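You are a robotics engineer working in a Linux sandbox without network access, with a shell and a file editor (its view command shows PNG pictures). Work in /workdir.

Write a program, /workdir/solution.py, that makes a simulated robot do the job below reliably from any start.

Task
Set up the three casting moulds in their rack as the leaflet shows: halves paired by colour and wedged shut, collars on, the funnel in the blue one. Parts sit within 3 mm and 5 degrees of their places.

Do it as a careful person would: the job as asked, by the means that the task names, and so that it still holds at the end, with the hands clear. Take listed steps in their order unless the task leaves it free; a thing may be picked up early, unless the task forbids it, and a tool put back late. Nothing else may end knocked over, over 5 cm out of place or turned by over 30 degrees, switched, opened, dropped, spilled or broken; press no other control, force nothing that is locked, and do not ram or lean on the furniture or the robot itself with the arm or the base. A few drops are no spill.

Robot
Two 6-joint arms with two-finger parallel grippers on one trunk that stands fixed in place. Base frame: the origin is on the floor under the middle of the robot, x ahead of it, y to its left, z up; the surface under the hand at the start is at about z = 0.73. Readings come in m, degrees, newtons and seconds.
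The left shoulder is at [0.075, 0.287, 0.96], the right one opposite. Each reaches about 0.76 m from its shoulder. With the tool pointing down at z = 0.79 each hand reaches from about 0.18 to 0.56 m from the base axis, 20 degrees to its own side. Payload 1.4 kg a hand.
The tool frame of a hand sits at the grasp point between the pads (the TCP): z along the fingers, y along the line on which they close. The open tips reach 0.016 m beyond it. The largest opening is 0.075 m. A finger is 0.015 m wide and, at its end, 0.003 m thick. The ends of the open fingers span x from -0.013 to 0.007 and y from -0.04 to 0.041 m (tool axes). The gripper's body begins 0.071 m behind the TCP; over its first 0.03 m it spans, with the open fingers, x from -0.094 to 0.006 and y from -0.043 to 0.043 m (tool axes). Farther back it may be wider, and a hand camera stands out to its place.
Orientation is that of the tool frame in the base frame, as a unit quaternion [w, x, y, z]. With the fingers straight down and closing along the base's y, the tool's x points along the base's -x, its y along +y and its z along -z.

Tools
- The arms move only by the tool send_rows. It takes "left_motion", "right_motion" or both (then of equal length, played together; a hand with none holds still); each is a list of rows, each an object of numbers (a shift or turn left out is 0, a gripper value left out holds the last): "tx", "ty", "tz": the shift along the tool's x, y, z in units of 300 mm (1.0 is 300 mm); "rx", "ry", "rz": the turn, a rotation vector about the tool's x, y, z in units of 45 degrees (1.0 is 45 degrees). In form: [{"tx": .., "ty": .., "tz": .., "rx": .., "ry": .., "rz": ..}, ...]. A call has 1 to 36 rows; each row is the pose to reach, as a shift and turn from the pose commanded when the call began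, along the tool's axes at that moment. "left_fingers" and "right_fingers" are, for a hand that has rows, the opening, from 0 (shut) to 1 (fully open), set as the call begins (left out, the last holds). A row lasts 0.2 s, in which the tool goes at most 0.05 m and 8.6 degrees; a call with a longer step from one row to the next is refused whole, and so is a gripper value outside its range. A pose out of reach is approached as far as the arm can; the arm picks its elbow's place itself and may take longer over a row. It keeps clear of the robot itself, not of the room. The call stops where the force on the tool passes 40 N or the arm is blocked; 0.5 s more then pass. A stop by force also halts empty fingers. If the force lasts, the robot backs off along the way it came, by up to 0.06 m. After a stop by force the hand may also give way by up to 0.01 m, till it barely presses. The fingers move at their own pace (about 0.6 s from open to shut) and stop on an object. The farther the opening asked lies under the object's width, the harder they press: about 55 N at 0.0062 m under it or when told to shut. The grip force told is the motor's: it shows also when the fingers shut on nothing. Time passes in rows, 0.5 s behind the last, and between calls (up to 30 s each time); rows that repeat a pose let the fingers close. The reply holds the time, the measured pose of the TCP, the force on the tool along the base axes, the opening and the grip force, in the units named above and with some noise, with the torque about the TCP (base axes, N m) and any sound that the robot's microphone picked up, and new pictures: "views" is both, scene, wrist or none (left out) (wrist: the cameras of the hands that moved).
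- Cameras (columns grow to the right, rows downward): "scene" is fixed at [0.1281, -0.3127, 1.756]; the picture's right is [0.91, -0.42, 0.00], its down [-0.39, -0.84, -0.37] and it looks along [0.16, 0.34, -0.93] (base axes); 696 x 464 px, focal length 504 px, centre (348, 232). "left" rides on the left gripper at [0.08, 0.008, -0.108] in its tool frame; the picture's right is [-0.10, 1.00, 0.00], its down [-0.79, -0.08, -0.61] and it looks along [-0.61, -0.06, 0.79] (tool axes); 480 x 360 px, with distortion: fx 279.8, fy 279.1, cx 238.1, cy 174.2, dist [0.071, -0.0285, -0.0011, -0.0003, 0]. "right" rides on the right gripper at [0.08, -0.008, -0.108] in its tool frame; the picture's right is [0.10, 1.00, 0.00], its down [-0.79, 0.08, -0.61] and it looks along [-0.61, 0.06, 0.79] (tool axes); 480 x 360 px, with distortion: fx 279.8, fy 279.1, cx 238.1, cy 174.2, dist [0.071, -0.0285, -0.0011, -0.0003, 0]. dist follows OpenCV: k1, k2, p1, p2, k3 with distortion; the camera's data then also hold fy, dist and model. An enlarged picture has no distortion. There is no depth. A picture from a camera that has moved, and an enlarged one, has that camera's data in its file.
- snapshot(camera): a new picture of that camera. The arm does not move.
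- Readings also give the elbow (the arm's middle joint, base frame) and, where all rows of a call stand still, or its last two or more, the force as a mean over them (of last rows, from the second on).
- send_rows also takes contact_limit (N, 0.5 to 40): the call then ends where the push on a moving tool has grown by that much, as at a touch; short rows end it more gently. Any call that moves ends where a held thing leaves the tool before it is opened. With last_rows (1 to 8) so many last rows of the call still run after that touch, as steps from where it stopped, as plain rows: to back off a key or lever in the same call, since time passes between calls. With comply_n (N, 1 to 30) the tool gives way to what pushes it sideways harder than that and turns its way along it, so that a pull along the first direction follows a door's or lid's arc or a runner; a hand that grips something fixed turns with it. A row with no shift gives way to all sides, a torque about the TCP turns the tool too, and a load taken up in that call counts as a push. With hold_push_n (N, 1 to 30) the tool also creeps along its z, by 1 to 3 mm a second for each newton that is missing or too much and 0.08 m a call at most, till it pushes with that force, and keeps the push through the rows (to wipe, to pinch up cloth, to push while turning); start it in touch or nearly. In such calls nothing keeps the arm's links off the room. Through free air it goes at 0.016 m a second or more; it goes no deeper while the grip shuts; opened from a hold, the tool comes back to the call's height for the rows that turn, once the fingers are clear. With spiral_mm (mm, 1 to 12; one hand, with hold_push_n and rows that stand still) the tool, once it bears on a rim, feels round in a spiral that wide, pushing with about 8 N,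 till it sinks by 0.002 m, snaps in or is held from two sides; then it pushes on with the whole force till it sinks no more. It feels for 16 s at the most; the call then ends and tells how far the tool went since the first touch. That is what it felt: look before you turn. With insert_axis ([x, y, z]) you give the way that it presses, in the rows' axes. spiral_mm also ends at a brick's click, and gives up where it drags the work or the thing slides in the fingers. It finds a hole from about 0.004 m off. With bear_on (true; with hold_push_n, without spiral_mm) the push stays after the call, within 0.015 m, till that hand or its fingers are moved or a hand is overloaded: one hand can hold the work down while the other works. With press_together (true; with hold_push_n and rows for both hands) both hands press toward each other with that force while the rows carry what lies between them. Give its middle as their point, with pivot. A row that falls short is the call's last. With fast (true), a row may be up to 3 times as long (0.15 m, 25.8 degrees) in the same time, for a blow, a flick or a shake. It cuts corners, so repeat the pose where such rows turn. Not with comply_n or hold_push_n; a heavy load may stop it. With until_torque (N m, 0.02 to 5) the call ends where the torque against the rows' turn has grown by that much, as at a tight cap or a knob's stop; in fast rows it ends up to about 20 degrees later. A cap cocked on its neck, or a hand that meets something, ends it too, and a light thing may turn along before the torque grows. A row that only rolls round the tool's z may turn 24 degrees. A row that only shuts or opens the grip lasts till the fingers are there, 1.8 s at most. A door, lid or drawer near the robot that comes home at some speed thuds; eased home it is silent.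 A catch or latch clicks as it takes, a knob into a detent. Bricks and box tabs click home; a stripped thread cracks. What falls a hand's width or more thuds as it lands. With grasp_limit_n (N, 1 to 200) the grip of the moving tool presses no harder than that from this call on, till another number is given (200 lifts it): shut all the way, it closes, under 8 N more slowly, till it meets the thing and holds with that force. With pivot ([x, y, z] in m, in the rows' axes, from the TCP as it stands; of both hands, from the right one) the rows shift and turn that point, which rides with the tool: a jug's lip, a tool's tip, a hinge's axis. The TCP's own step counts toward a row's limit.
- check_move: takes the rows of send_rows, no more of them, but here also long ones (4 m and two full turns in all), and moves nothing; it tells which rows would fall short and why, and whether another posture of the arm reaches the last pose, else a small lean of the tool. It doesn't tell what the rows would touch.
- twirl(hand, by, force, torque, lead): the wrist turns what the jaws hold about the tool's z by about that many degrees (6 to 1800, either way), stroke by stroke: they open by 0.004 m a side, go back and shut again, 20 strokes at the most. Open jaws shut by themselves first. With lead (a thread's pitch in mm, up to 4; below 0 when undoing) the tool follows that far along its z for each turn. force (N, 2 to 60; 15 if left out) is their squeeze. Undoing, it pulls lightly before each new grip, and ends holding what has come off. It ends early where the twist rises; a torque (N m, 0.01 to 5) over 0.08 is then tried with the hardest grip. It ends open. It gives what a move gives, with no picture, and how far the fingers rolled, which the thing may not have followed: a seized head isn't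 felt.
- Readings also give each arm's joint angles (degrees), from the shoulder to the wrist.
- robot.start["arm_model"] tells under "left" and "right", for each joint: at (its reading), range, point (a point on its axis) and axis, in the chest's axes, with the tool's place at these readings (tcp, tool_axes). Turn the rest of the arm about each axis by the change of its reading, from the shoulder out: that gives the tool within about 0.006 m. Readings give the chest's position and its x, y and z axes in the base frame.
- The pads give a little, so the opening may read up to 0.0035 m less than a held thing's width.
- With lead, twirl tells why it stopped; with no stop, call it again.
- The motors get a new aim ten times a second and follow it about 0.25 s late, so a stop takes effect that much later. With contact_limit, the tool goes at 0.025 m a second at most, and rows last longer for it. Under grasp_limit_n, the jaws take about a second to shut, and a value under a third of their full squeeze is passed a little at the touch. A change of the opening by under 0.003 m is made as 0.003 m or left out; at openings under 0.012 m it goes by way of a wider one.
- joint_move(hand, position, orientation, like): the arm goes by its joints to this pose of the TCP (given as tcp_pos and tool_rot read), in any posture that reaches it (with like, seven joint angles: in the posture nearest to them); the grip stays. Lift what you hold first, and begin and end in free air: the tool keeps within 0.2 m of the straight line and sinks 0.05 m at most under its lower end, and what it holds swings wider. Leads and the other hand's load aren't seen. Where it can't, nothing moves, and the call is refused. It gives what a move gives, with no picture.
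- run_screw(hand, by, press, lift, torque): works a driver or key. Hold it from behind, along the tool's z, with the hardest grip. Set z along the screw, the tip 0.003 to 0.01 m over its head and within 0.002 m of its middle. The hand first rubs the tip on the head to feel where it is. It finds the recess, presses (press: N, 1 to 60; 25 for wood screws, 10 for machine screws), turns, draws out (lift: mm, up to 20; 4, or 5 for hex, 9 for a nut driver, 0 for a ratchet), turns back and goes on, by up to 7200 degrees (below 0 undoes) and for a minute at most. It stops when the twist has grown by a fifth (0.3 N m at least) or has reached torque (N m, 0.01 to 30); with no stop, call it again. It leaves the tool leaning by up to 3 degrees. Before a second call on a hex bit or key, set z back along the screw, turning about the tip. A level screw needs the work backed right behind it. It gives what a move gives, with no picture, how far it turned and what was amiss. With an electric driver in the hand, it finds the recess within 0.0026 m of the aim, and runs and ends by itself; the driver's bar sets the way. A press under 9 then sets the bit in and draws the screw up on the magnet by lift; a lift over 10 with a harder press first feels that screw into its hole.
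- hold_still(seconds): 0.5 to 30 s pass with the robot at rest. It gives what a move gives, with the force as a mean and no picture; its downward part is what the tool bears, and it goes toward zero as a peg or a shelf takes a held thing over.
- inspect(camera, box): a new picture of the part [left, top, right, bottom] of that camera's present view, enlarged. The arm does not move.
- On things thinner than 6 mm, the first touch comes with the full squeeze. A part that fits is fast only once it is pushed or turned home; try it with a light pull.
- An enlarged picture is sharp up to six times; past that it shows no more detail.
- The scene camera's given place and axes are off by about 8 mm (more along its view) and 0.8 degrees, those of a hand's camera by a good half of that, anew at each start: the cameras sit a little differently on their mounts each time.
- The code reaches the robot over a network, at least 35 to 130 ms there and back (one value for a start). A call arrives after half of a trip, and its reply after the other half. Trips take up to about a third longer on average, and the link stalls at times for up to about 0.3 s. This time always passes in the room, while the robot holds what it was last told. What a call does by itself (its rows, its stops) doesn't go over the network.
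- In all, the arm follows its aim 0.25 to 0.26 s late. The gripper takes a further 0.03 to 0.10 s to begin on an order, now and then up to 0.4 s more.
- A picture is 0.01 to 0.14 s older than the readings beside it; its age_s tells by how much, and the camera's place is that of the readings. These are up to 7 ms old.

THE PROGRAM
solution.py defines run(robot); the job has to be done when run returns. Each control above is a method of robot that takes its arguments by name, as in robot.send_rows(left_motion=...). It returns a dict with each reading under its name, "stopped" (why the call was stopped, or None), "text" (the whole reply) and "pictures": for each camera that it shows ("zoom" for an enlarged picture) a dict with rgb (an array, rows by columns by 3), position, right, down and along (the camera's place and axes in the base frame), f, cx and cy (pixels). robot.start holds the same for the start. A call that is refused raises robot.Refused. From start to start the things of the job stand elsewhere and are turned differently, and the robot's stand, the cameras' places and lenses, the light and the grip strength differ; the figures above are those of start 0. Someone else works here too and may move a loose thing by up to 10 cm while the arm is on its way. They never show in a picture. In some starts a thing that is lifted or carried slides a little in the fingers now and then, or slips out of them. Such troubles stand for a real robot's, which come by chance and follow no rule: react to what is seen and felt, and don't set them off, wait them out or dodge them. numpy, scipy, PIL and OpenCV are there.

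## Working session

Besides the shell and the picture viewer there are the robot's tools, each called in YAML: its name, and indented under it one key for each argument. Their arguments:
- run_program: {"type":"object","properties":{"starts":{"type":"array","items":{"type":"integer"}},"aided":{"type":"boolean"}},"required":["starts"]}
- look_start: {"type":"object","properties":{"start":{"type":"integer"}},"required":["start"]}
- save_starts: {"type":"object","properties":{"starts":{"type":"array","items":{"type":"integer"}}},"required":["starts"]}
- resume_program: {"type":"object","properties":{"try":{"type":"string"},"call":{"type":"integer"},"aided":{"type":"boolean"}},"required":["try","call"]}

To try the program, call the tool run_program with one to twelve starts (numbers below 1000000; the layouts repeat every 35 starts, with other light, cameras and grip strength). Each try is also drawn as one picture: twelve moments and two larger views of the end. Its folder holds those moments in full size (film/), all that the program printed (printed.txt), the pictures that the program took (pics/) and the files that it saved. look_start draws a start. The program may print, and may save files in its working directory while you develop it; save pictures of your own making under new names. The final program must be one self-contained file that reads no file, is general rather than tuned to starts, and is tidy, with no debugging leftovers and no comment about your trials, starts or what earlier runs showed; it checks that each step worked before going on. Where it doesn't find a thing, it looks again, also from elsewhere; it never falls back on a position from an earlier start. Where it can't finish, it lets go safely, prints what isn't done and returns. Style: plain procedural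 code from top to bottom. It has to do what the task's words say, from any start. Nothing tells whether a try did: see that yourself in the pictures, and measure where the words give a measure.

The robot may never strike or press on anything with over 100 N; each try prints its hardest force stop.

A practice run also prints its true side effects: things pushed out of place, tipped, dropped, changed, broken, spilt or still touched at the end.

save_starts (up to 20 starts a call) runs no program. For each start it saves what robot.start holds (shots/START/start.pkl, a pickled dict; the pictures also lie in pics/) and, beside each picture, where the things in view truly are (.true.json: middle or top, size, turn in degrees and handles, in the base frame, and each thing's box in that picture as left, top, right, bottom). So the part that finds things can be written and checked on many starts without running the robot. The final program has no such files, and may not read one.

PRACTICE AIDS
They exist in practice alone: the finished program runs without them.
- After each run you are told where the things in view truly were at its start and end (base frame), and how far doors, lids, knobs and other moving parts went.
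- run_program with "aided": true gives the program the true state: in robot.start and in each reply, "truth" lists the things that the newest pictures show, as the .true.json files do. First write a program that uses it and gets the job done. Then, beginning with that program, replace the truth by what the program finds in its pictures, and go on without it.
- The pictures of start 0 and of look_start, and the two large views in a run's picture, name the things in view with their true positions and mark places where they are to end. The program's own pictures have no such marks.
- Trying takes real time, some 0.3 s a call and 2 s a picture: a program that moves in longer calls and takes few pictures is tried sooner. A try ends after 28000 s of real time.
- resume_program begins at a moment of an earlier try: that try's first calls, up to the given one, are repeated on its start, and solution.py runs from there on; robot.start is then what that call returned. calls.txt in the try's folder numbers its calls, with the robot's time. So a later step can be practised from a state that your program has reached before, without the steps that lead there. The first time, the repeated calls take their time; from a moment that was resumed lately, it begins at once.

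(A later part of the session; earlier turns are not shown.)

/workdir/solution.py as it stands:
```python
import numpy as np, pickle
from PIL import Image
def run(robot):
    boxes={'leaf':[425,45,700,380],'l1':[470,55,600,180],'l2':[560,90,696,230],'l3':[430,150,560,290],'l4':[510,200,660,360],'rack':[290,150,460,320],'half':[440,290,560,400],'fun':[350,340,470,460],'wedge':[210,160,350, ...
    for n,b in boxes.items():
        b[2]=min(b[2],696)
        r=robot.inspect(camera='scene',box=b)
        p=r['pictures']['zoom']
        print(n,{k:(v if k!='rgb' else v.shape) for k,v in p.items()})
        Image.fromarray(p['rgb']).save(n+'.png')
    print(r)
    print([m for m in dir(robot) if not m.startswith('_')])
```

View /workdir/tmp/a.png

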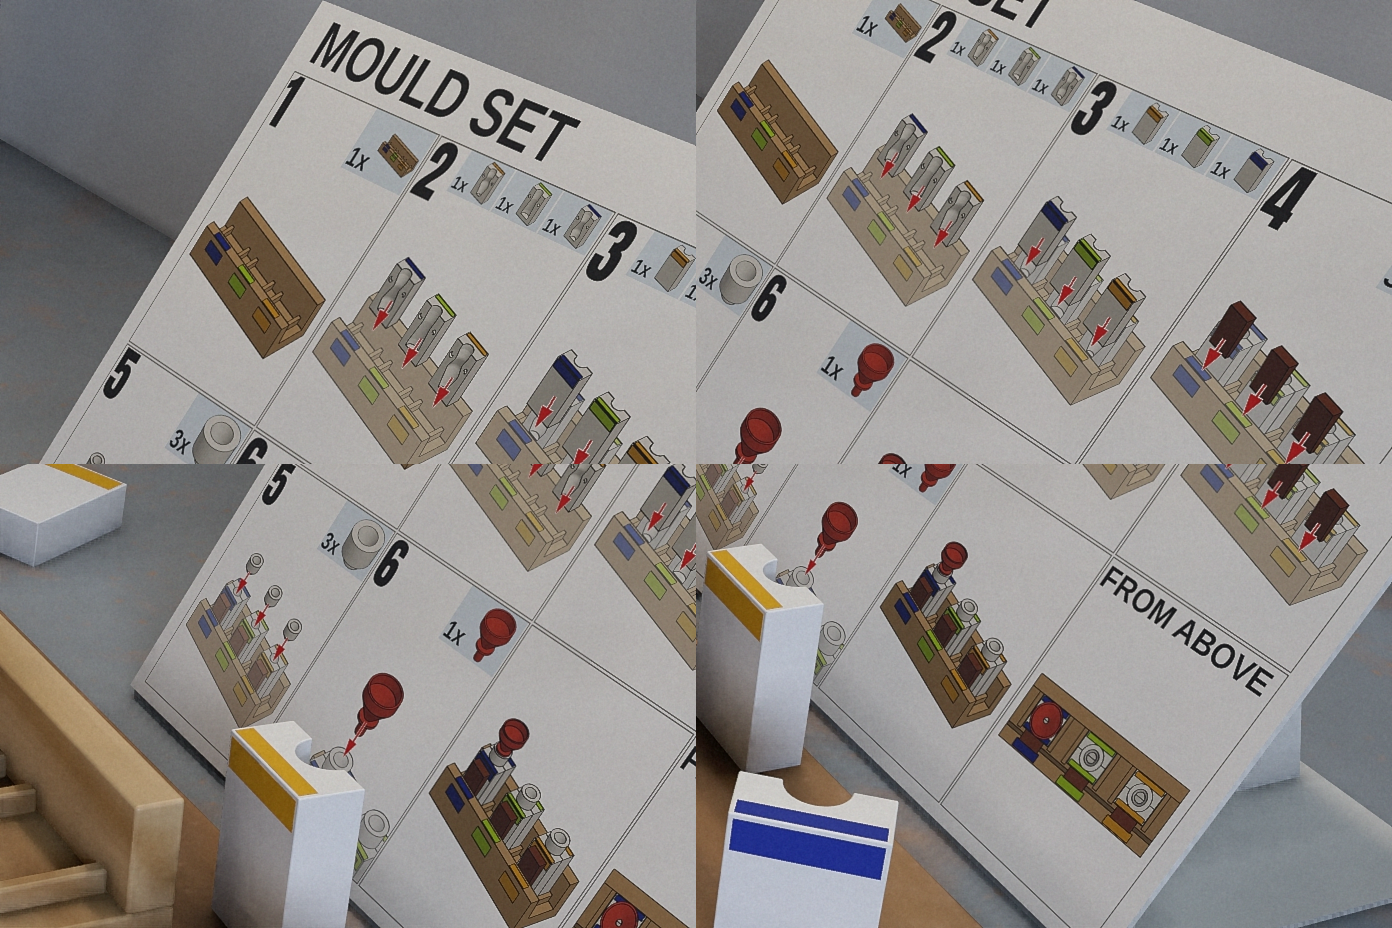

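View /workdir/tmp/b.png

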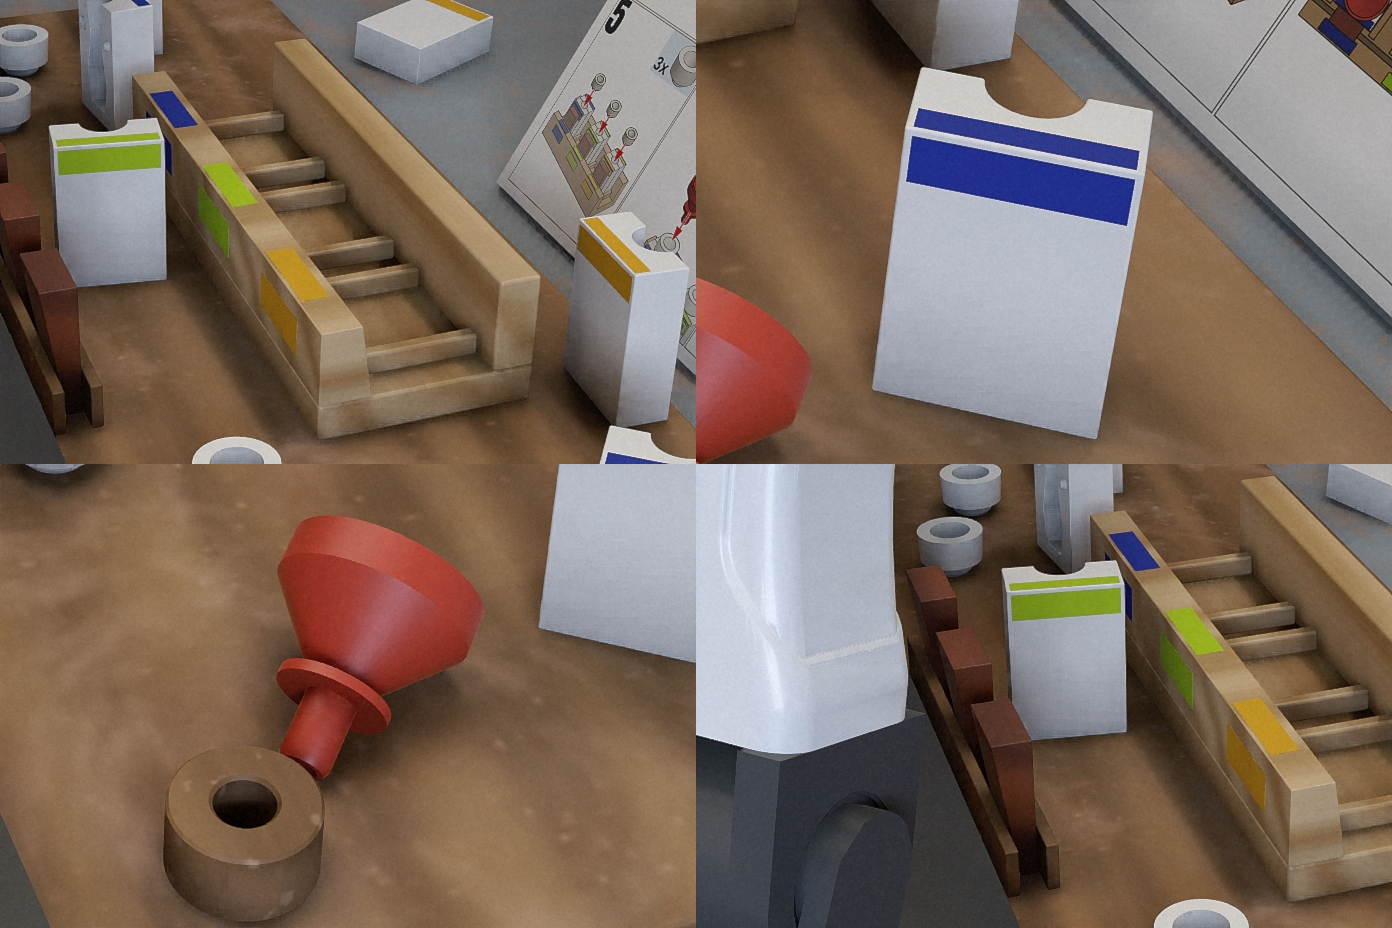

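View /workdir/runs/004_start8/film.png

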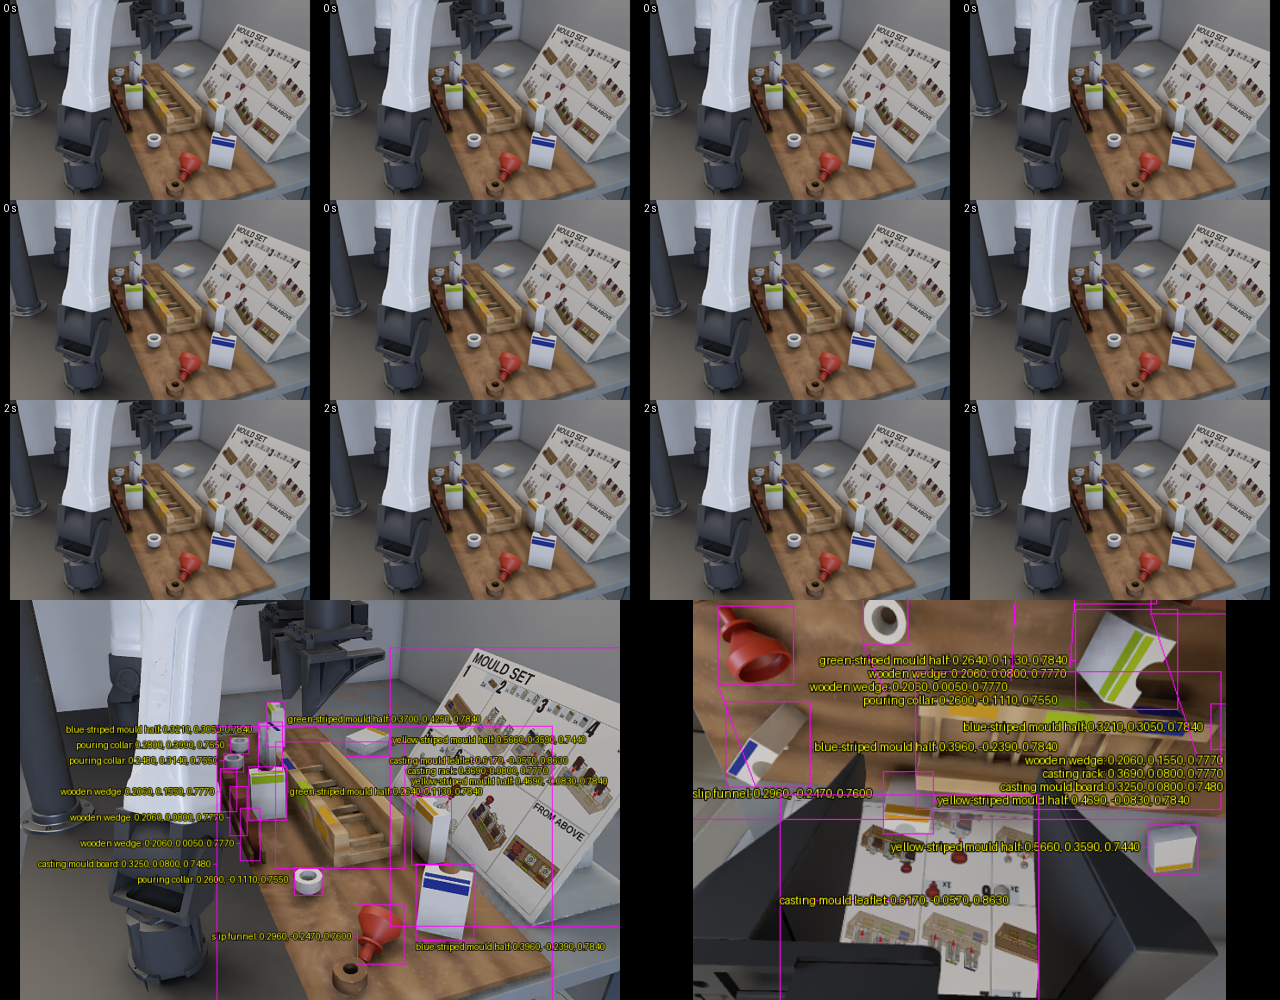

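```bash
cd /workdir; cat > tmp/kin0.py <<'E'
import pickle,numpy as np
from scipy.spatial.transform import Rotation as Ro
np.set_printoptions(precision=4,suppress=True)
for s in (0,1,5):
  d=pickle.load(open(f'shots/{s}/start.pkl','rb'))
  for h in ('left','right'):
    m=d['arm_model'][h]
    at=np.array(m['at']);P=np.array(m['point']);A=np.array(m['axis'])
    q=np.array([0,0,0,90,0,90,0.])
    T=np.eye(4);out=[]
    for i in range(7):
        if i==2: continue
        out.append((T[:3,:3]@P[i]+T[:3,3],T[:3,:3]@A[i]))
        R=Ro.from_rotvec(A[i]/np.linalg.norm(A[i])*np.radians(q[i]-at[i])).as_matrix()
        M=np.eye(4);M[:3,:3]=R;M[:3,3]=P[i]-R@P[i]
        T=T@M
    print(s,h)
    for o in out: print('  ',*o)
    print('  tcp',T[:3,:3]@m['tcp']+T[:3,3], (T[:3,:3]@np.array(m['tool_axes']).T).T.ravel())
E
python3 tmp/kin0.py
```

```text
0 left
   [ 0.06    0.3    -0.0409] [ 0.  0. -1.]
   [0.08 0.3  0.  ] [-0.  1.  0.]
   [0.08  0.3   0.264] [-0.  1.  0.]
   [0.325  0.3    0.3241] [-0.  1.  0.]
   [0.399  0.3    0.3636] [-0. -0.  1.]
   [0.4343 0.3    0.324 ] [-1.     -0.0001 -0.0001]
  tcp [0.5653 0.3    0.28  ] [ 0.0001  0.     -1.     -0.0001  1.      0.      1.      0.0001  0.0001]
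0 right
   [ 0.06   -0.3    -0.0409] [0. 0. 1.]
   [ 0.08 -0.3  -0.  ] [-0.0001  1.      0.    ]
   [ 0.08   -0.2999  0.264 ] [-0.0001  1.     -0.    ]
   [ 0.325 -0.3    0.324] [-0.0001  1.     -0.    ]
   [ 0.399  -0.3     0.3635] [ 0.      0.0001 -1.    ]
   [ 0.4343 -0.3     0.324 ] [1. 0. 0.]
  tcp [ 0.5652 -0.3     0.2801] [ 0.      0.0001 -1.     -0.      1.      0.0001  1.      0.      0.    ]
1 left
   [ 0.06    0.3    -0.0409] [ 0.  0. -1.]
   [0.08 0.3  0.  ] [-0.  1.  0.]
   [0.0799 0.3    0.264 ] [-0.  1.  0.]
   [0.325 0.3   0.324] [-0.  1.  0.]
   [0.399  0.3    0.3635] [-0.     -0.0001  1.    ]
   [0.4343 0.3    0.324 ] [-1.     -0.     -0.0001]
  tcp [0.5653 0.3    0.28  ] [ 0.     -0.     -1.     -0.      1.     -0.      1.      0.      0.0001]
1 right
   [ 0.06   -0.3    -0.0409] [0. 0. 1.]
   [ 0.08   -0.2999  0.    ] [0.0001 1.     0.    ]
   [ 0.08  -0.3    0.264] [ 0.0001  1.     -0.    ]
   [ 0.325 -0.3    0.324] [ 0.0001  1.     -0.    ]
   [ 0.3991 -0.3     0.3636] [-0.0001  0.     -1.    ]
   [ 0.4343 -0.3     0.324 ] [ 1.     -0.0002 -0.0001]
  tcp [ 0.5653 -0.3     0.28  ] [-0.0001 -0.     -1.      0.0002  1.     -0.      1.     -0.0002 -0.0001]
5 left
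   [ 0.06    0.3    -0.0409] [ 0.  0. -1.]
   [0.08 0.3  0.  ] [0. 1. 0.]
   [0.08   0.2999 0.264 ] [ 0.  1. -0.]
   [0.325 0.3   0.324] [ 0.  1. -0.]
   [0.399  0.2999 0.3635] [ 0. -0.  1.]
   [0.4343 0.2999 0.3241] [-1.      0.0001  0.    ]
  tcp [0.5653 0.3    0.2801] [-0.     -0.     -1.      0.0001  1.     -0.0001  1.     -0.0001 -0.    ]
5 right
   [ 0.06   -0.3    -0.0409] [0. 0. 1.]
   [ 0.08   -0.2999  0.    ] [0.     0.9999 0.    ]
   [ 0.08  -0.3    0.264] [0.     0.9999 0.    ]
   [ 0.325 -0.3    0.324] [ 0.      0.9999 -0.    ]
   [ 0.399  -0.3     0.3635] [-0.0001  0.     -1.    ]
   [ 0.4343 -0.3     0.324 ] [ 1.     -0.0001 -0.0001]
  tcp [ 0.5653 -0.3     0.28  ] [-0.0001  0.     -1.      0.0001  1.      0.      1.     -0.0001 -0.0001]
```

```bash
cd /workdir; mkdir -p dev; cat > dev/base0.py <<'E'
import numpy as np, pickle, time
from scipy.spatial.transform import Rotation as Ro
np.set_printoptions(precision=4,suppress=True,linewidth=200)
def rot(v): return Ro.from_rotvec(np.asarray(v,float)).as_matrix()
def rvec(R): return Ro.from_matrix(R).as_rotvec()
def rz(d): return rot([0,0,np.radians(d)])
def ry(d): return rot([0,np.radians(d),0])
def rx(d): return rot([np.radians(d),0,0])
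def pose(R,p):
    T=np.eye(4);T[:3,:3]=R;T[:3,3]=p;return T
def inv(T): return pose(T[:3,:3].T,-T[:3,:3].T@T[:3,3])
DOWN=np.diag([-1.,1,-1])
SG={'left':1,'right':-1}
LO=np.array([-148,-88,2,-88,2,-118.]);HI=np.array([173,118,175,88,178,118.])
def fk(h,q):
    s=SG[h]
    T=pose(rz(-s*q[0]),[0.06,0.3*s,0.96])@pose(ry(q[1]),[0.02,0,0])@pose(ry(q[2]-90),[0,0,0.264])@pose(ry(q[3]),[0.245,0,0.06])@pose(rz(s*(q[4]-90)),[0.074,0,0])@pose(rx(-s*q[5]),[0,0,0])
    return T@pose(ry(90),[0.1663,0,-0.044])
def ik(h,T):
    s=SG[h];R=T[:3,:3]
    W=T[:3,3]-0.1663*R[:,2]-0.044*R[:,0]-[0.06,0.3*s,0.96]
    a=np.arctan2(W[1],W[0]);Rl=rot([0,0,-a])@R;z=Rl[:,2]
    yaw=np.arcsin(np.clip(z[1],-1,1));pitch=np.arctan2(-z[2],z[0])
    M=(rot([0,pitch,0])@rot([0,0,yaw])).T@Rl@ry(-90)
    roll=np.arctan2(M[2,1],M[1,1])
    r=np.hypot(W[0],W[1])-0.02-0.074*np.cos(pitch);u=W[2]+0.074*np.sin(pitch)
    L1=0.264;L2=np.hypot(.245,.06);D=np.hypot(r,u)
    c=(D*D-L1*L1-L2*L2)/(2*L1*L2)
    if abs(c)>1: return None
    e=np.arccos(c)
    q2=np.arctan2(r,u)-np.arctan2(L2*np.sin(e),L1+L2*np.cos(e))
    q3=e+np.arctan2(.06,.245)
    q4=pitch-q2-(q3-np.pi/2)
    return np.degrees([-s*a,q2,q3,q4,s*yaw+np.pi/2,-s*roll])
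def rd(r,h):
    w,x,y,z=r[h+'_tool_rot']
    return pose(Ro.from_quat([x,y,z,w]).as_matrix(),r[h+'_tcp_pos'])
def jq(r,h): return np.delete(np.array(r[h+'_joint angles']),2)
class Arm:
    def __init__(s,robot):
        s.r=robot;s.cmd={h:rd(robot.start,h) for h in SG};s.log=[];s.last=robot.start
    def call(s,name,**k):
        r=getattr(s.r,name)(**k)
        s.log.append((name,k,{h:s.cmd[h].copy() for h in SG},r))
        if 'left_tcp_pos' in r: s.last=r
        return r
    def rows(s,h,T,step=0.04,ang=8,n=None):
        D=inv(s.cmd[h])@T;v=rvec(D[:3,:3]);p=D[:3,3]
        if n is None: n=int(max(1,np.ceil(np.linalg.norm(p)/step),np.ceil(np.degrees(np.linalg.norm(v))/ang)))
        return [dict(zip(('tx','ty','tz','rx','ry','rz'),map(float,np.r_[p*k/n/0.3,np.degrees(v)*k/n/45]))) for k in range(1,n+1)]
    def go(s,h,T,step=0.04,ang=8,hold=0,fingers=None,**k):
        rows=s.rows(h,T,step,ang);rows+=[rows[-1]]*hold
        k[h+'_motion']=rows
        if fingers is not None:k[h+'_fingers']=fingers
        s.cmd[h]=T.copy()
        return s.call('send_rows',**k)
    def err(s,h):
        T=rd(s.last,h);C=s.cmd[h]
        return np.round((T[:3,3]-C[:3,3])*1000,1),np.round(np.degrees(rvec(T[:3,:3]@C[:3,:3].T)),2)
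    def save(s): pickle.dump((s.r.start,s.log),open('log.pkl','wb'))
E
python3 -c "
exec(open('dev/base0.py').read())
for s in (0,1,4):
  d=pickle.load(open(f'shots/{s}/start.pkl','rb'))
  for h in SG:
    print(jq(d,h),ik(h,rd(d,h)),np.abs(fk(h,jq(d,h))-rd(d,h)).max())
q=np.array([20,30,70,20,60,50.])
print([ik(h,fk(h,q)) for h in SG])
"
cat > dev/e1.py <<'E'
def run(robot):
    A=Arm(robot)
    def show(h,r): print(h,r['stopped'],A.err(h),jq(r,h),np.round(ik(h,A.cmd[h]),1),r[h+'_ft_force'],r['time_s'])
    r=A.go('right',pose(rz(-40)@DOWN,[0.3,-0.45,1.05]),views='scene');show('right',r)
    print(r['text'])
    h='left'
    for p,yaw,tilt in [([.3,.1,1.0],0,0),([.3,.05,1.0],0,-20),([.36,.03,1.0],0,20),([.36,.03,.92],0,20),([.36,.12,.90],0,30),([.36,.12,.90],-60,20),([.36,.1,.90],-110,0),([.36,.16,.90],30,10),([.42,.23,.88],-11,0),([.39,.33,.88],21,0),([.28,.36,.9],60,0),([.25,.22,.86],0,10),([.24,.12,.87],-40,10)]:
        r=A.go(h,pose(rz(yaw)@ry(tilt)@DOWN,p),hold=2,views='wrist');show(h,r)
        r=A.call('inspect',camera=h,box=[120,20,360,200])
    r=A.go(h,pose(rz(40)@DOWN,[0.3,0.5,1.05]),views='scene');show(h,r)
    A.save()
E
cat dev/base0.py dev/e1.py > solution.py
```

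```text
[41.8 12.3 85.3 82.3 89.7 41.6] [41.8086 12.2821 85.3222 82.2526 89.6671 41.5799] 0.0009297089018766797
[29.7 12.9 90.2 76.5 90.3 29.5] [29.6386 12.973  90.201  76.4274 90.2263 29.5232] 0.001477121849209723
[-28.6   5.1  95.   79.6  90.7 -28.4] [-28.6198   5.0643  94.9883  79.5646  90.7049 -28.3929] 0.0012328121120077692
[17.3 14.9 87.9 77.4 89.7 17.2] [17.2292 14.9341 87.9529 77.34   89.5701 17.1137] 0.00203632713123244
[-60.1   2.6 102.5  74.4  90.7 -59.9] [-60.1436   2.7221 102.3736  74.4392  90.7982 -59.8031] 0.002469310352888156
[49.6 28.  69.5 82.1 90.3 49.3] [49.6547 28.0044 69.5758 82.0348 90.274  49.3101] 0.0007823508289760738
[array([20., 30., 70., 20., 60., 50.]), array([20., 30., 70., 20., 60., 50.])]
```

run_program:
  starts: [0]
  aided: true

```text
start 0: the program crashed; ended at 7 s after 6 calls; force stops 0; side effects: none; picture: runs/005_start0/film.png
truly, at the start (base frame, m): blue-striped mould half middle [0.438, 0.233, 0.784], turned 79.0 degrees; blue-striped mould half middle [0.276, -0.083, 0.784], turned -89.0 degrees; wooden wedge middle [0.206, 0.105, 0.777], turned -90.0 degrees; pouring collar middle [0.25, 0.244, 0.755], turned -77.0 degrees; green-striped mould half middle [0.392, 0.352, 0.784], turned -159.0 degrees; green-striped mould half middle [0.403, -0.271, 0.784], turned -42.0 degrees; wooden wedge middle [0.206, 0.03, 0.777], turned -90.0 degrees; pouring collar middle [0.258, 0.167, 0.755], turned 140.0 degrees; yellow-striped mould half middle [0.277, 0.398, 0.784], turned 41.0 degrees; yellow-striped mould half middle [0.324, -0.21, 0.784], turned -27.0 degrees; wooden wedge middle [0.206, -0.045, 0.777], turned -90.0 degrees; pouring collar middle [0.25, -0.256, 0.755], turned -115.0 degrees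; slip funnel middle [0.352, -0.36, 0.772], turned 59.0 degrees; casting rack middle [0.369, 0.03, 0.777], turned -90.0 degrees; casting mould board middle [0.325, 0.03, 0.748], turned -90.0 degrees; casting mould leaflet middle [0.643, 0.004, 0.863], turned -81.0 degrees
truly, at the end (base frame, m): blue-striped mould half middle [0.438, 0.233, 0.784], turned 79.0 degrees; blue-striped mould half middle [0.276, -0.083, 0.784], turned -89.0 degrees; wooden wedge middle [0.206, 0.105, 0.777], turned -90.0 degrees; pouring collar middle [0.25, 0.244, 0.755], turned -77.0 degrees; green-striped mould half middle [0.392, 0.352, 0.784], turned -159.0 degrees; green-striped mould half middle [0.403, -0.271, 0.784], turned -42.0 degrees; wooden wedge middle [0.206, 0.03, 0.777], turned -90.0 degrees; pouring collar middle [0.258, 0.167, 0.755], turned 140.0 degrees; yellow-striped mould half middle [0.277, 0.398, 0.784], turned 41.0 degrees; yellow-striped mould half middle [0.324, -0.21, 0.784], turned -27.0 degrees; wooden wedge middle [0.206, -0.045, 0.777], turned -90.0 degrees; pouring collar middle [0.25, -0.256, 0.755], turned -115.0 degrees; slip funnel middle [0.352, -0.36, 0.772], turned 59.0 degrees; casting rack middle [0.369, 0.03, 0.777], turned -90.0 degrees; casting mould board middle [0.325, 0.03, 0.748], turned -90.0 degrees; casting mould leaflet middle [0.643, 0.004, 0.863], turned -81.0 degrees
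]
left_ft_force: [0.9, -0.1, 1.1]
left_torque: [0.03, 0.02, 0.0]
left_opening: 0.075
left_grasp_force: 0.1
left_joint angles: [41.8, 12.3, 0.0, 85.3, 82.3, 89.6, 41.6]
left_elbow: [0.1172, 0.2488, 1.218]
right_tcp_pos: [0.3005, -0.3814, 1.0332]
right_tool_rot: [0.004, 0.272, 0.962, -0.004]
right_ft_force: [-1.7, 1.8, -1.1]
right_torque: [-0.05, -0.01, -0.07]
right_opening: 0.075
right_grasp_force: 0.1
right_joint angles: [-20.4, 6.0, 0.0, 86.0, 87.5, 90.3, 11.1]
right_elbow: [0.105, -0.3169, 1.2229]
right hand out of reach, approached as far as the arm can: row 8 (row 8: joint 4 at its end (1 is at the shoulder); short by 0.034 m and 4.0 degrees)
right joints allow a turn about the tool's z of: [110.0, -130.0]
chest position: [0.0001, 0.0001, 0.96]
chest axes: [[1.0, 0.0, 0.0], [0.0, 1.0, 0.0], [0.0, 0.0, 1.0]]
left None (array([-1.8,  0. , -0.2]), array([0.  , 0.  , 0.23])) [35.3 16.5 81.1 82.4 90.  35.5] [35.2 16.9 80.6 82.5 90.  35.2] [-4.6, 2.1, -1.7] 3.6
left None (array([-0.2, -0.6, -2.3]), array([-0.21,  0.66, -0.15])) [ 47.8  10.7  88.1  67.8 104.   46. ] [ 48.1  10.3  88.1  67.9 104.7  46.3] [1.8, -1.0, 1.9] 5.3
Traceback (most recent call last):
  File "solution.py", line 68, in run
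    r=A.go(h,pose(rz(yaw)@ry(tilt)@DOWN,p),hold=2,views='wrist');show(h,r)
                                                                 ~~~~^^^^^
  File "solution.py", line 63, in show
    def show(h,r): print(h,r['stopped'],A.err(h),jq(r,h),np.round(ik(h,A.cmd[h]),1),r[h+'_ft_force'],r['time_s'])
                                                         ~~~~~~~~^^^^^^^^^^^^^^^^^^
TypeError: unsupported operand type(s) for *: 'NoneType' and 'float'
```

```bash
cd /workdir; cat > dev/e1.py <<'E'
def ok(h,T,m=3):
    q=ik(h,T)
    return q is not None and (q>LO+m).all() and (q<HI-m).all()
def run(robot):
    A=Arm(robot)
    def show(h,r): print(h,r['stopped'],A.err(h),jq(r,h),np.round(ik(h,A.cmd[h]),1),r[h+'_ft_force'],r['time_s'],round(time.time()%1000,1))
    r=A.go('right',pose(rz(-40)@ry(-20)@DOWN,[0.3,-0.45,1.05]),views='scene');show('right',r)
    h='left'
    for p,yaw,tilt,side in [([.3,.1,1.0],0,0,0),([.36,.03,.9],0,10,0),([.36,.12,.88],0,15,0),([.36,.12,.90],-60,10,0),([.36,.1,.90],-110,0,0),([.36,.1,.90],-110,30,0),([.36,.1,.90],50,30,0),([.36,.16,.90],30,10,0),([.42,.23,.88],-11,0,0),([.38,.33,.88],21,0,0),([.39,.36,.87],90,0,0),([.28,.36,.9],60,0,0),([.25,.22,.86],0,10,0),([.23,.12,.87],-60,10,0),([.22,.10,.87],-100,20,0),([.3,.05,.9],-130,0,0)]:
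        T=pose(rz(yaw)@ry(tilt)@DOWN,p)
        if not ok(h,T): print('skip',p,ik(h,T));continue
        r=A.go(h,T,hold=2,views='wrist');show(h,r)
        r=A.call('inspect',camera=h,box=[120,20,360,200])
    r=A.go(h,pose(rz(40)@ry(-20)@DOWN,[0.3,0.5,1.05]),views='scene');show(h,r)
    A.save()
E
cat dev/base0.py dev/e1.py > solution.py
```

```text
(no output)
```

run_program:
  starts: [0]
  aided: true

```text
start 0: the program ran to its end; ended at 31 s after 34 calls; force stops 0; side effects: none; picture: runs/006_start0/film.png
truly, at the start (base frame, m): blue-striped mould half middle [0.438, 0.233, 0.784], turned 79.0 degrees; blue-striped mould half middle [0.276, -0.083, 0.784], turned -89.0 degrees; wooden wedge middle [0.206, 0.105, 0.777], turned -90.0 degrees; pouring collar middle [0.25, 0.244, 0.755], turned -77.0 degrees; green-striped mould half middle [0.392, 0.352, 0.784], turned -159.0 degrees; green-striped mould half middle [0.403, -0.271, 0.784], turned -42.0 degrees; wooden wedge middle [0.206, 0.03, 0.777], turned -90.0 degrees; pouring collar middle [0.258, 0.167, 0.755], turned 140.0 degrees; yellow-striped mould half middle [0.277, 0.398, 0.784], turned 41.0 degrees; yellow-striped mould half middle [0.324, -0.21, 0.784], turned -27.0 degrees; wooden wedge middle [0.206, -0.045, 0.777], turned -90.0 degrees; pouring collar middle [0.25, -0.256, 0.755], turned -115.0 degrees; slip funnel middle [0.352, -0.36, 0.772], turned 59.0 degrees; casting rack middle [0.369, 0.03, 0.777], turned -90.0 degrees; casting mould board middle [0.325, 0.03, 0.748], turned -90.0 degrees; casting mould leaflet middle [0.643, 0.004, 0.863], turned -81.0 degrees
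truly, at the end (base frame, m): blue-striped mould half middle [0.438, 0.233, 0.784], turned 79.0 degrees; blue-striped mould half middle [0.276, -0.083, 0.784], turned -89.0 degrees; wooden wedge middle [0.206, 0.105, 0.777], turned -90.0 degrees; pouring collar middle [0.25, 0.244, 0.755], turned -77.0 degrees; green-striped mould half middle [0.392, 0.352, 0.784], turned -159.0 degrees; green-striped mould half middle [0.403, -0.271, 0.784], turned -42.0 degrees; wooden wedge middle [0.206, 0.03, 0.777], turned -90.0 degrees; pouring collar middle [0.258, 0.167, 0.755], turned 140.0 degrees; yellow-striped mould half middle [0.277, 0.398, 0.784], turned 41.0 degrees; yellow-striped mould half middle [0.324, -0.21, 0.784], turned -27.0 degrees; wooden wedge middle [0.206, -0.045, 0.777], turned -90.0 degrees; pouring collar middle [0.25, -0.256, 0.755], turned -115.0 degrees; slip funnel middle [0.352, -0.36, 0.772], turned 59.0 degrees; casting mould leaflet middle [0.643, 0.004, 0.863], turned -81.0 degrees; casting rack middle [0.369, 0.03, 0.777], turned -90.0 degrees; casting mould board middle [0.325, 0.03, 0.748], turned -90.0 degrees
, -3.6]), array([0.02, 0.57, 0.42])) [ 35.7  37.5  76.4  75.8  93.8 -23.7] [ 35.8  36.7  76.8  75.7  94.1 -23.9] [4.2, -2.7, -0.1] 10.1 841.9
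left None (array([ 0.5,  1.4, -3.2]), array([0.47, 0.33, 0.62])) [ 40.1  25.   93.1  62.6  90.2 -69.3] [ 40.3  24.3  93.3  62.4  90.  -69.7] [1.9, -1.2, -0.3] 12.6 843.9
left None (array([-1. ,  0.6,  0.4]), array([-0.51,  0.21,  0.05])) [ 50.4  38.4  82.   75.7 115.1 -55.9] [ 50.5  38.9  81.5  75.9 115.5 -55.7] [-2.2, 2.8, -0.4] 14.5 845.6
left None (array([-0.1,  1. ,  2. ]), array([   0.73,   -0.51, -141.93])) [ 47.4  47.3  67.   87.6 110.9 -40.3] [15.8 35.  87.8 70.5 62.9 62.6] [-0.7, 0.3, -1.4] 15.8 847.1
left None (array([  36. , -106.1,   -5.6]), array([   0.1 ,    0.79, -141.41])) [ 45.5  42.3  68.7  73.6  99.5 -65.6] [16.  27.6 91.  68.4 82.8 45.6] [2.1, -3.8, -0.1] 17.7 848.7
left None (array([ -25.5, -265.7,    3.1]), array([   0.57,   -0.35, -140.87])) [  50.4   46.1   62.2   71.3   90.3 -101.5] [11.  33.5 84.  62.5 90.   0. ] [-2.6, 3.6, 0.1] 20.0 850.5
left None (array([  46.4, -388.9,    4.6]), array([   0.69,   -1.04, -162.1 ])) [ 49.3  64.9  26.8  87.4  90.1 -91.8] [-7.2 23.5 99.2 57.3 90.  13.8] [-5.4, 5.8, -0.7] 21.1 851.7
left None (array([  36.2, -418.5,   10.2]), array([ -1.13,   0.31, 132.81])) [ 49.4  66.8  24.1  88.2  90.1 -87.8] [-17.5  20.6 105.7  53.7  90.   72.5] [-4.5, 3.8, -0.1] 22.4 852.9
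left None (array([ 146.7, -418.9,  -19.2]), array([ -1.31,   0.95, 162.81])) [ 49.3  66.7  24.1  88.1  90.1 -87.9] [-22.1   0.7 122.4  56.9  90.   37.9] [1.6, -3.4, -0.4] 23.3 854.0
left None (array([ 203. , -231.3,   -3.8]), array([  -8.32,   -4.16, -160.68])) [  43.7   48.1   65.4   63.    92.4 -117.2] [ 17.   11.  123.8  54.8  87.1  16.7] [4.3, -3.7, -0.2] 24.8 855.3
left None (array([ 223. , -131.2,  -13.9]), array([  -7.45,    0.44, -100.8 ])) [  43.7   48.1   65.4   63.    92.4 -117.2] [ 49.6  18.7 111.2  60.   91.8 -10.2] [3.8, -4.3, -0.4] 25.7 856.3
left None (array([ 231.8, -110.7,  -13.9]), array([-13.99,   9.48, -61.01])) [  43.8   47.7   66.4   62.5   92.7 -117.3] [ 64.3  24.1 107.8  64.6 101.5 -34. ] [2.3, -3.3, -0.5] 26.6 857.4
left None (array([151. , -60.1, -43.7]), array([  0.98,  -4.02, -31.21])) [  43.8   47.7   66.2   63.    92.7 -117.5] [ 53.3  20.2  99.1  60.7  90.  -76.7] [-1.0, 1.0, -0.3] 27.5 858.4
left None (array([ 287. , -274.6,  -84. ]), array([ 14.9 ,   2.04, -96.07])) [ 10.5  60.5  16.6  82.5  86.7 -47.6] [-39.8   1.8  86.5  71.6  90.1   0.2] [1.7, -0.5, 0.6] 31.0 860.8
```

```bash
cd /workdir; cat runs/006_start0/printed.txt; ls runs/006_start0/pics | wc -l
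```

```text
right None (array([-1.5,  1.3, -0.5]), array([-0.17,  0.32, -0.2 ])) [-31.3  -4.8  93.   72.1  93.2   8.2] [-31.5  -4.4  92.6  72.   92.9   8. ] [-2.8, 2.8, -4.0] 2.4 835.7
left None (array([-2. , -0.3, -0.3]), array([0.  , 0.  , 0.11])) [35.4 16.5 81.1 82.4 90.  35.5] [35.2 16.9 80.6 82.5 90.  35.2] [-2.9, 1.2, -0.9] 3.8 836.8
left None (array([-0.3,  1.5,  0.6]), array([ 0.25, -0.24,  0.21])) [35.9 48.1 57.  82.9 84.5 35.8] [36.  48.6 56.3 83.2 84.1 35.5] [-3.3, 3.4, -1.1] 5.7 838.4
left None (array([-0.5,  0.6, -5.2]), array([0.63, 0.4 , 0.38])) [25.1 42.7 74.4 77.  84.1 24.8] [25.  42.  74.3 77.3 83.7 24.3] [3.8, -1.6, -0.2] 7.4 840.0
left None (array([ 0.3, -0.4, -3.6]), array([0.02, 0.57, 0.42])) [ 35.7  37.5  76.4  75.8  93.8 -23.7] [ 35.8  36.7  76.8  75.7  94.1 -23.9] [4.2, -2.7, -0.1] 10.1 841.9
left None (array([ 0.5,  1.4, -3.2]), array([0.47, 0.33, 0.62])) [ 40.1  25.   93.1  62.6  90.2 -69.3] [ 40.3  24.3  93.3  62.4  90.  -69.7] [1.9, -1.2, -0.3] 12.6 843.9
left None (array([-1. ,  0.6,  0.4]), array([-0.51,  0.21,  0.05])) [ 50.4  38.4  82.   75.7 115.1 -55.9] [ 50.5  38.9  81.5  75.9 115.5 -55.7] [-2.2, 2.8, -0.4] 14.5 845.6
left None (array([-0.1,  1. ,  2. ]), array([   0.73,   -0.51, -141.93])) [ 47.4  47.3  67.   87.6 110.9 -40.3] [15.8 35.  87.8 70.5 62.9 62.6] [-0.7, 0.3, -1.4] 15.8 847.1
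left None (array([  36. , -106.1,   -5.6]), array([   0.1 ,    0.79, -141.41])) [ 45.5  42.3  68.7  73.6  99.5 -65.6] [16.  27.6 91.  68.4 82.8 45.6] [2.1, -3.8, -0.1] 17.7 848.7
left None (array([ -25.5, -265.7,    3.1]), array([   0.57,   -0.35, -140.87])) [  50.4   46.1   62.2   71.3   90.3 -101.5] [11.  33.5 84.  62.5 90.   0. ] [-2.6, 3.6, 0.1] 20.0 850.5
left None (array([  46.4, -388.9,    4.6]), array([   0.69,   -1.04, -162.1 ])) [ 49.3  64.9  26.8  87.4  90.1 -91.8] [-7.2 23.5 99.2 57.3 90.  13.8] [-5.4, 5.8, -0.7] 21.1 851.7
left None (array([  36.2, -418.5,   10.2]), array([ -1.13,   0.31, 132.81])) [ 49.4  66.8  24.1  88.2  90.1 -87.8] [-17.5  20.6 105.7  53.7  90.   72.5] [-4.5, 3.8, -0.1] 22.4 852.9
left None (array([ 146.7, -418.9,  -19.2]), array([ -1.31,   0.95, 162.81])) [ 49.3  66.7  24.1  88.1  90.1 -87.9] [-22.1   0.7 122.4  56.9  90.   37.9] [1.6, -3.4, -0.4] 23.3 854.0
left None (array([ 203. , -231.3,   -3.8]), array([  -8.32,   -4.16, -160.68])) [  43.7   48.1   65.4   63.    92.4 -117.2] [ 17.   11.  123.8  54.8  87.1  16.7] [4.3, -3.7, -0.2] 24.8 855.3
left None (array([ 223. , -131.2,  -13.9]), array([  -7.45,    0.44, -100.8 ])) [  43.7   48.1   65.4   63.    92.4 -117.2] [ 49.6  18.7 111.2  60.   91.8 -10.2] [3.8, -4.3, -0.4] 25.7 856.3
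left None (array([ 231.8, -110.7,  -13.9]), array([-13.99,   9.48, -61.01])) [  43.8   47.7   66.4   62.5   92.7 -117.3] [ 64.3  24.1 107.8  64.6 101.5 -34. ] [2.3, -3.3, -0.5] 26.6 857.4
left None (array([151. , -60.1, -43.7]), array([  0.98,  -4.02, -31.21])) [  43.8   47.7   66.2   63.    92.7 -117.5] [ 53.3  20.2  99.1  60.7  90.  -76.7] [-1.0, 1.0, -0.3] 27.5 858.4
left None (array([ 287. , -274.6,  -84. ]), array([ 14.9 ,   2.04, -96.07])) [ 10.5  60.5  16.6  82.5  86.7 -47.6] [-39.8   1.8  86.5  71.6  90.1   0.2] [1.7, -0.5, 0.6] 31.0 860.8
74
```

```bash
cd /workdir; python3 -c "
import pickle
from PIL import Image
st,log=pickle.load(open('runs/006_start0/log.pkl','rb'))
for i,(n,k,c,r) in enumerate(log):
    if n=='send_rows': print(i,len(k.get('left_motion',[])),[l for l in r['text'].split('\n') if not l.split(':')[0] in r])
print(log[2][3].keys(), log[2][3]['text'])
im=Image.new('RGB',(1440,1080))
for j,i in enumerate([1,3,5,7,9,11,13,10,12]):
    p=list(log[i][3]['pictures'].values())[0]
    print(p['rgb'].shape)
    im.paste(Image.fromarray(p['rgb']),(480*(j%3),360*(j//3)))
im.save('tmp/a.png')
"
```

```text
0 0 []
1 4 []
3 6 []
5 5 []
7 10 []
9 9 []
11 6 []
13 22 []
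15 6 []
17 8 []
19 7 []
21 11 []
23 6 []
25 10 []
27 10 []
29 8 []
31 7 []
33 22 []
dict_keys(['stopped', 'text', '2.02 times; it has an f, cx and cy of its own', 'truth', 'pictures']) 2.02 times; it has an f, cx and cy of its own
(360, 480, 3)
(360, 480, 3)
(360, 480, 3)
(360, 480, 3)
(360, 480, 3)
(360, 480, 3)
(360, 480, 3)
(358, 480, 3)
(358, 480, 3)
```

View /workdir/tmp/a.png

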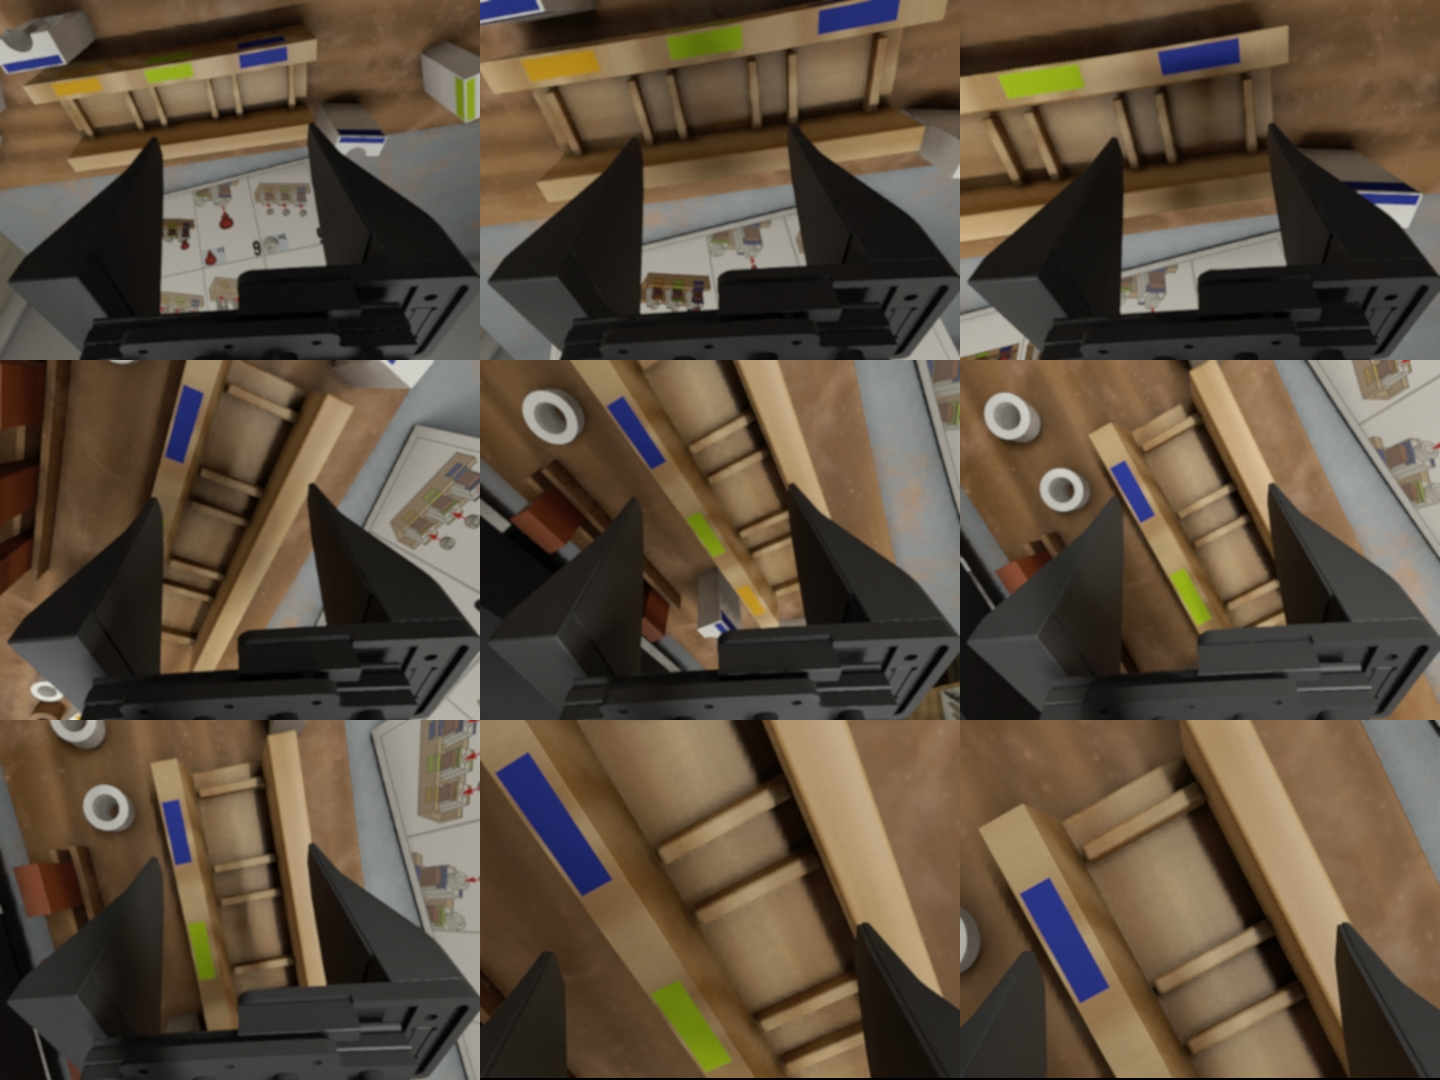

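```bash
cd /workdir; python3 -c "
import pickle
st,log=pickle.load(open('runs/006_start0/log.pkl','rb'))
print(log[13][3]['text']); print([k for k in log[13][3]])
print(log[11][3]['text'])
"
```

```text
time_s: 15.8
left_tcp_pos: [0.3599, 0.101, 0.902]
left_tool_rot: [-0.175, 0.694, 0.673, 0.189]
left_ft_force: [-0.7, 0.3, -1.4]
left_torque: [0.04, -0.08, -0.04]
left_opening: 0.075
left_grasp_force: 0.0
left_joint angles: [47.4, 47.3, 0.0, 67.0, 87.6, 110.9, -40.3]
left_elbow: [0.2049, 0.1431, 1.1389]
left hand out of reach, approached as far as the arm can: row 3 (row 3: joint 4 at its end (1 is at the shoulder); short by 0.001 m and 6.0 degrees)
right_tcp_pos: [0.2982, -0.4499, 1.0499]
right_tool_rot: [0.162, 0.337, 0.925, -0.062]
right_ft_force: [-1.0, 1.7, -2.0]
right_torque: [-0.01, 0.02, -0.05]
right_opening: 0.075
right_grasp_force: 0.0
right_joint angles: [-31.5, -4.7, 0.0, 92.9, 72.1, 93.2, 8.0]
right_elbow: [0.058, -0.2989, 1.2229]
left joints allow a turn about the tool's z of: [70.0, -10.0]
chest position: [0.0001, 0.0001, 0.96]
chest axes: [[1.0, 0.0, 0.0], [0.0, 1.0, 0.0], [0.0, 0.0, 1.0]]
['stopped', 'text', 'time_s', 'left_tcp_pos', 'left_tool_rot', 'left_ft_force', 'left_torque', 'left_opening', 'left_grasp_force', 'left_joint angles', 'left_elbow', 'left hand out of reach, approached as far as the arm can', 'right_tcp_pos', 'right_tool_rot', 'right_ft_force', 'right_torque', 'right_opening', 'right_grasp_force', 'right_joint angles', 'right_elbow', "left joints allow a turn about the tool's z of", 'chest position', 'chest axes', 'truth', 'pictures']
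time_s: 14.5
left_tcp_pos: [0.359, 0.1006, 0.9004]
left_tool_rot: [-0.146, 0.792, 0.555, 0.208]
left_ft_force: [-2.2, 2.8, -0.4]
left_mean force: [-2.65, 4.78, -0.31]
left_torque: [-0.06, 0.04, 0.01]
left_opening: 0.075
left_grasp_force: 0.0
left_joint angles: [50.4, 38.4, 0.0, 82.0, 75.7, 115.1, -55.9]
left_elbow: [0.177, 0.158, 1.1669]
right_tcp_pos: [0.2982, -0.4499, 1.0498]
right_tool_rot: [0.162, 0.337, 0.925, -0.062]
right_ft_force: [-1.4, 0.4, -1.7]
right_mean force: [-1.28, 1.45, -1.76]
right_torque: [-0.02, 0.0, -0.04]
right_opening: 0.075
right_grasp_force: 0.0
right_joint angles: [-31.5, -4.7, 0.0, 92.9, 72.1, 93.2, 8.0]
right_elbow: [0.058, -0.2989, 1.2229]
left joints allow a turn about the tool's z of: [60.0, -180.0]
chest position: [0.0001, 0.0001, 0.96]
chest axes: [[1.0, 0.0, 0.0], [0.0, 1.0, 0.0], [0.0, 0.0, 1.0]]
```

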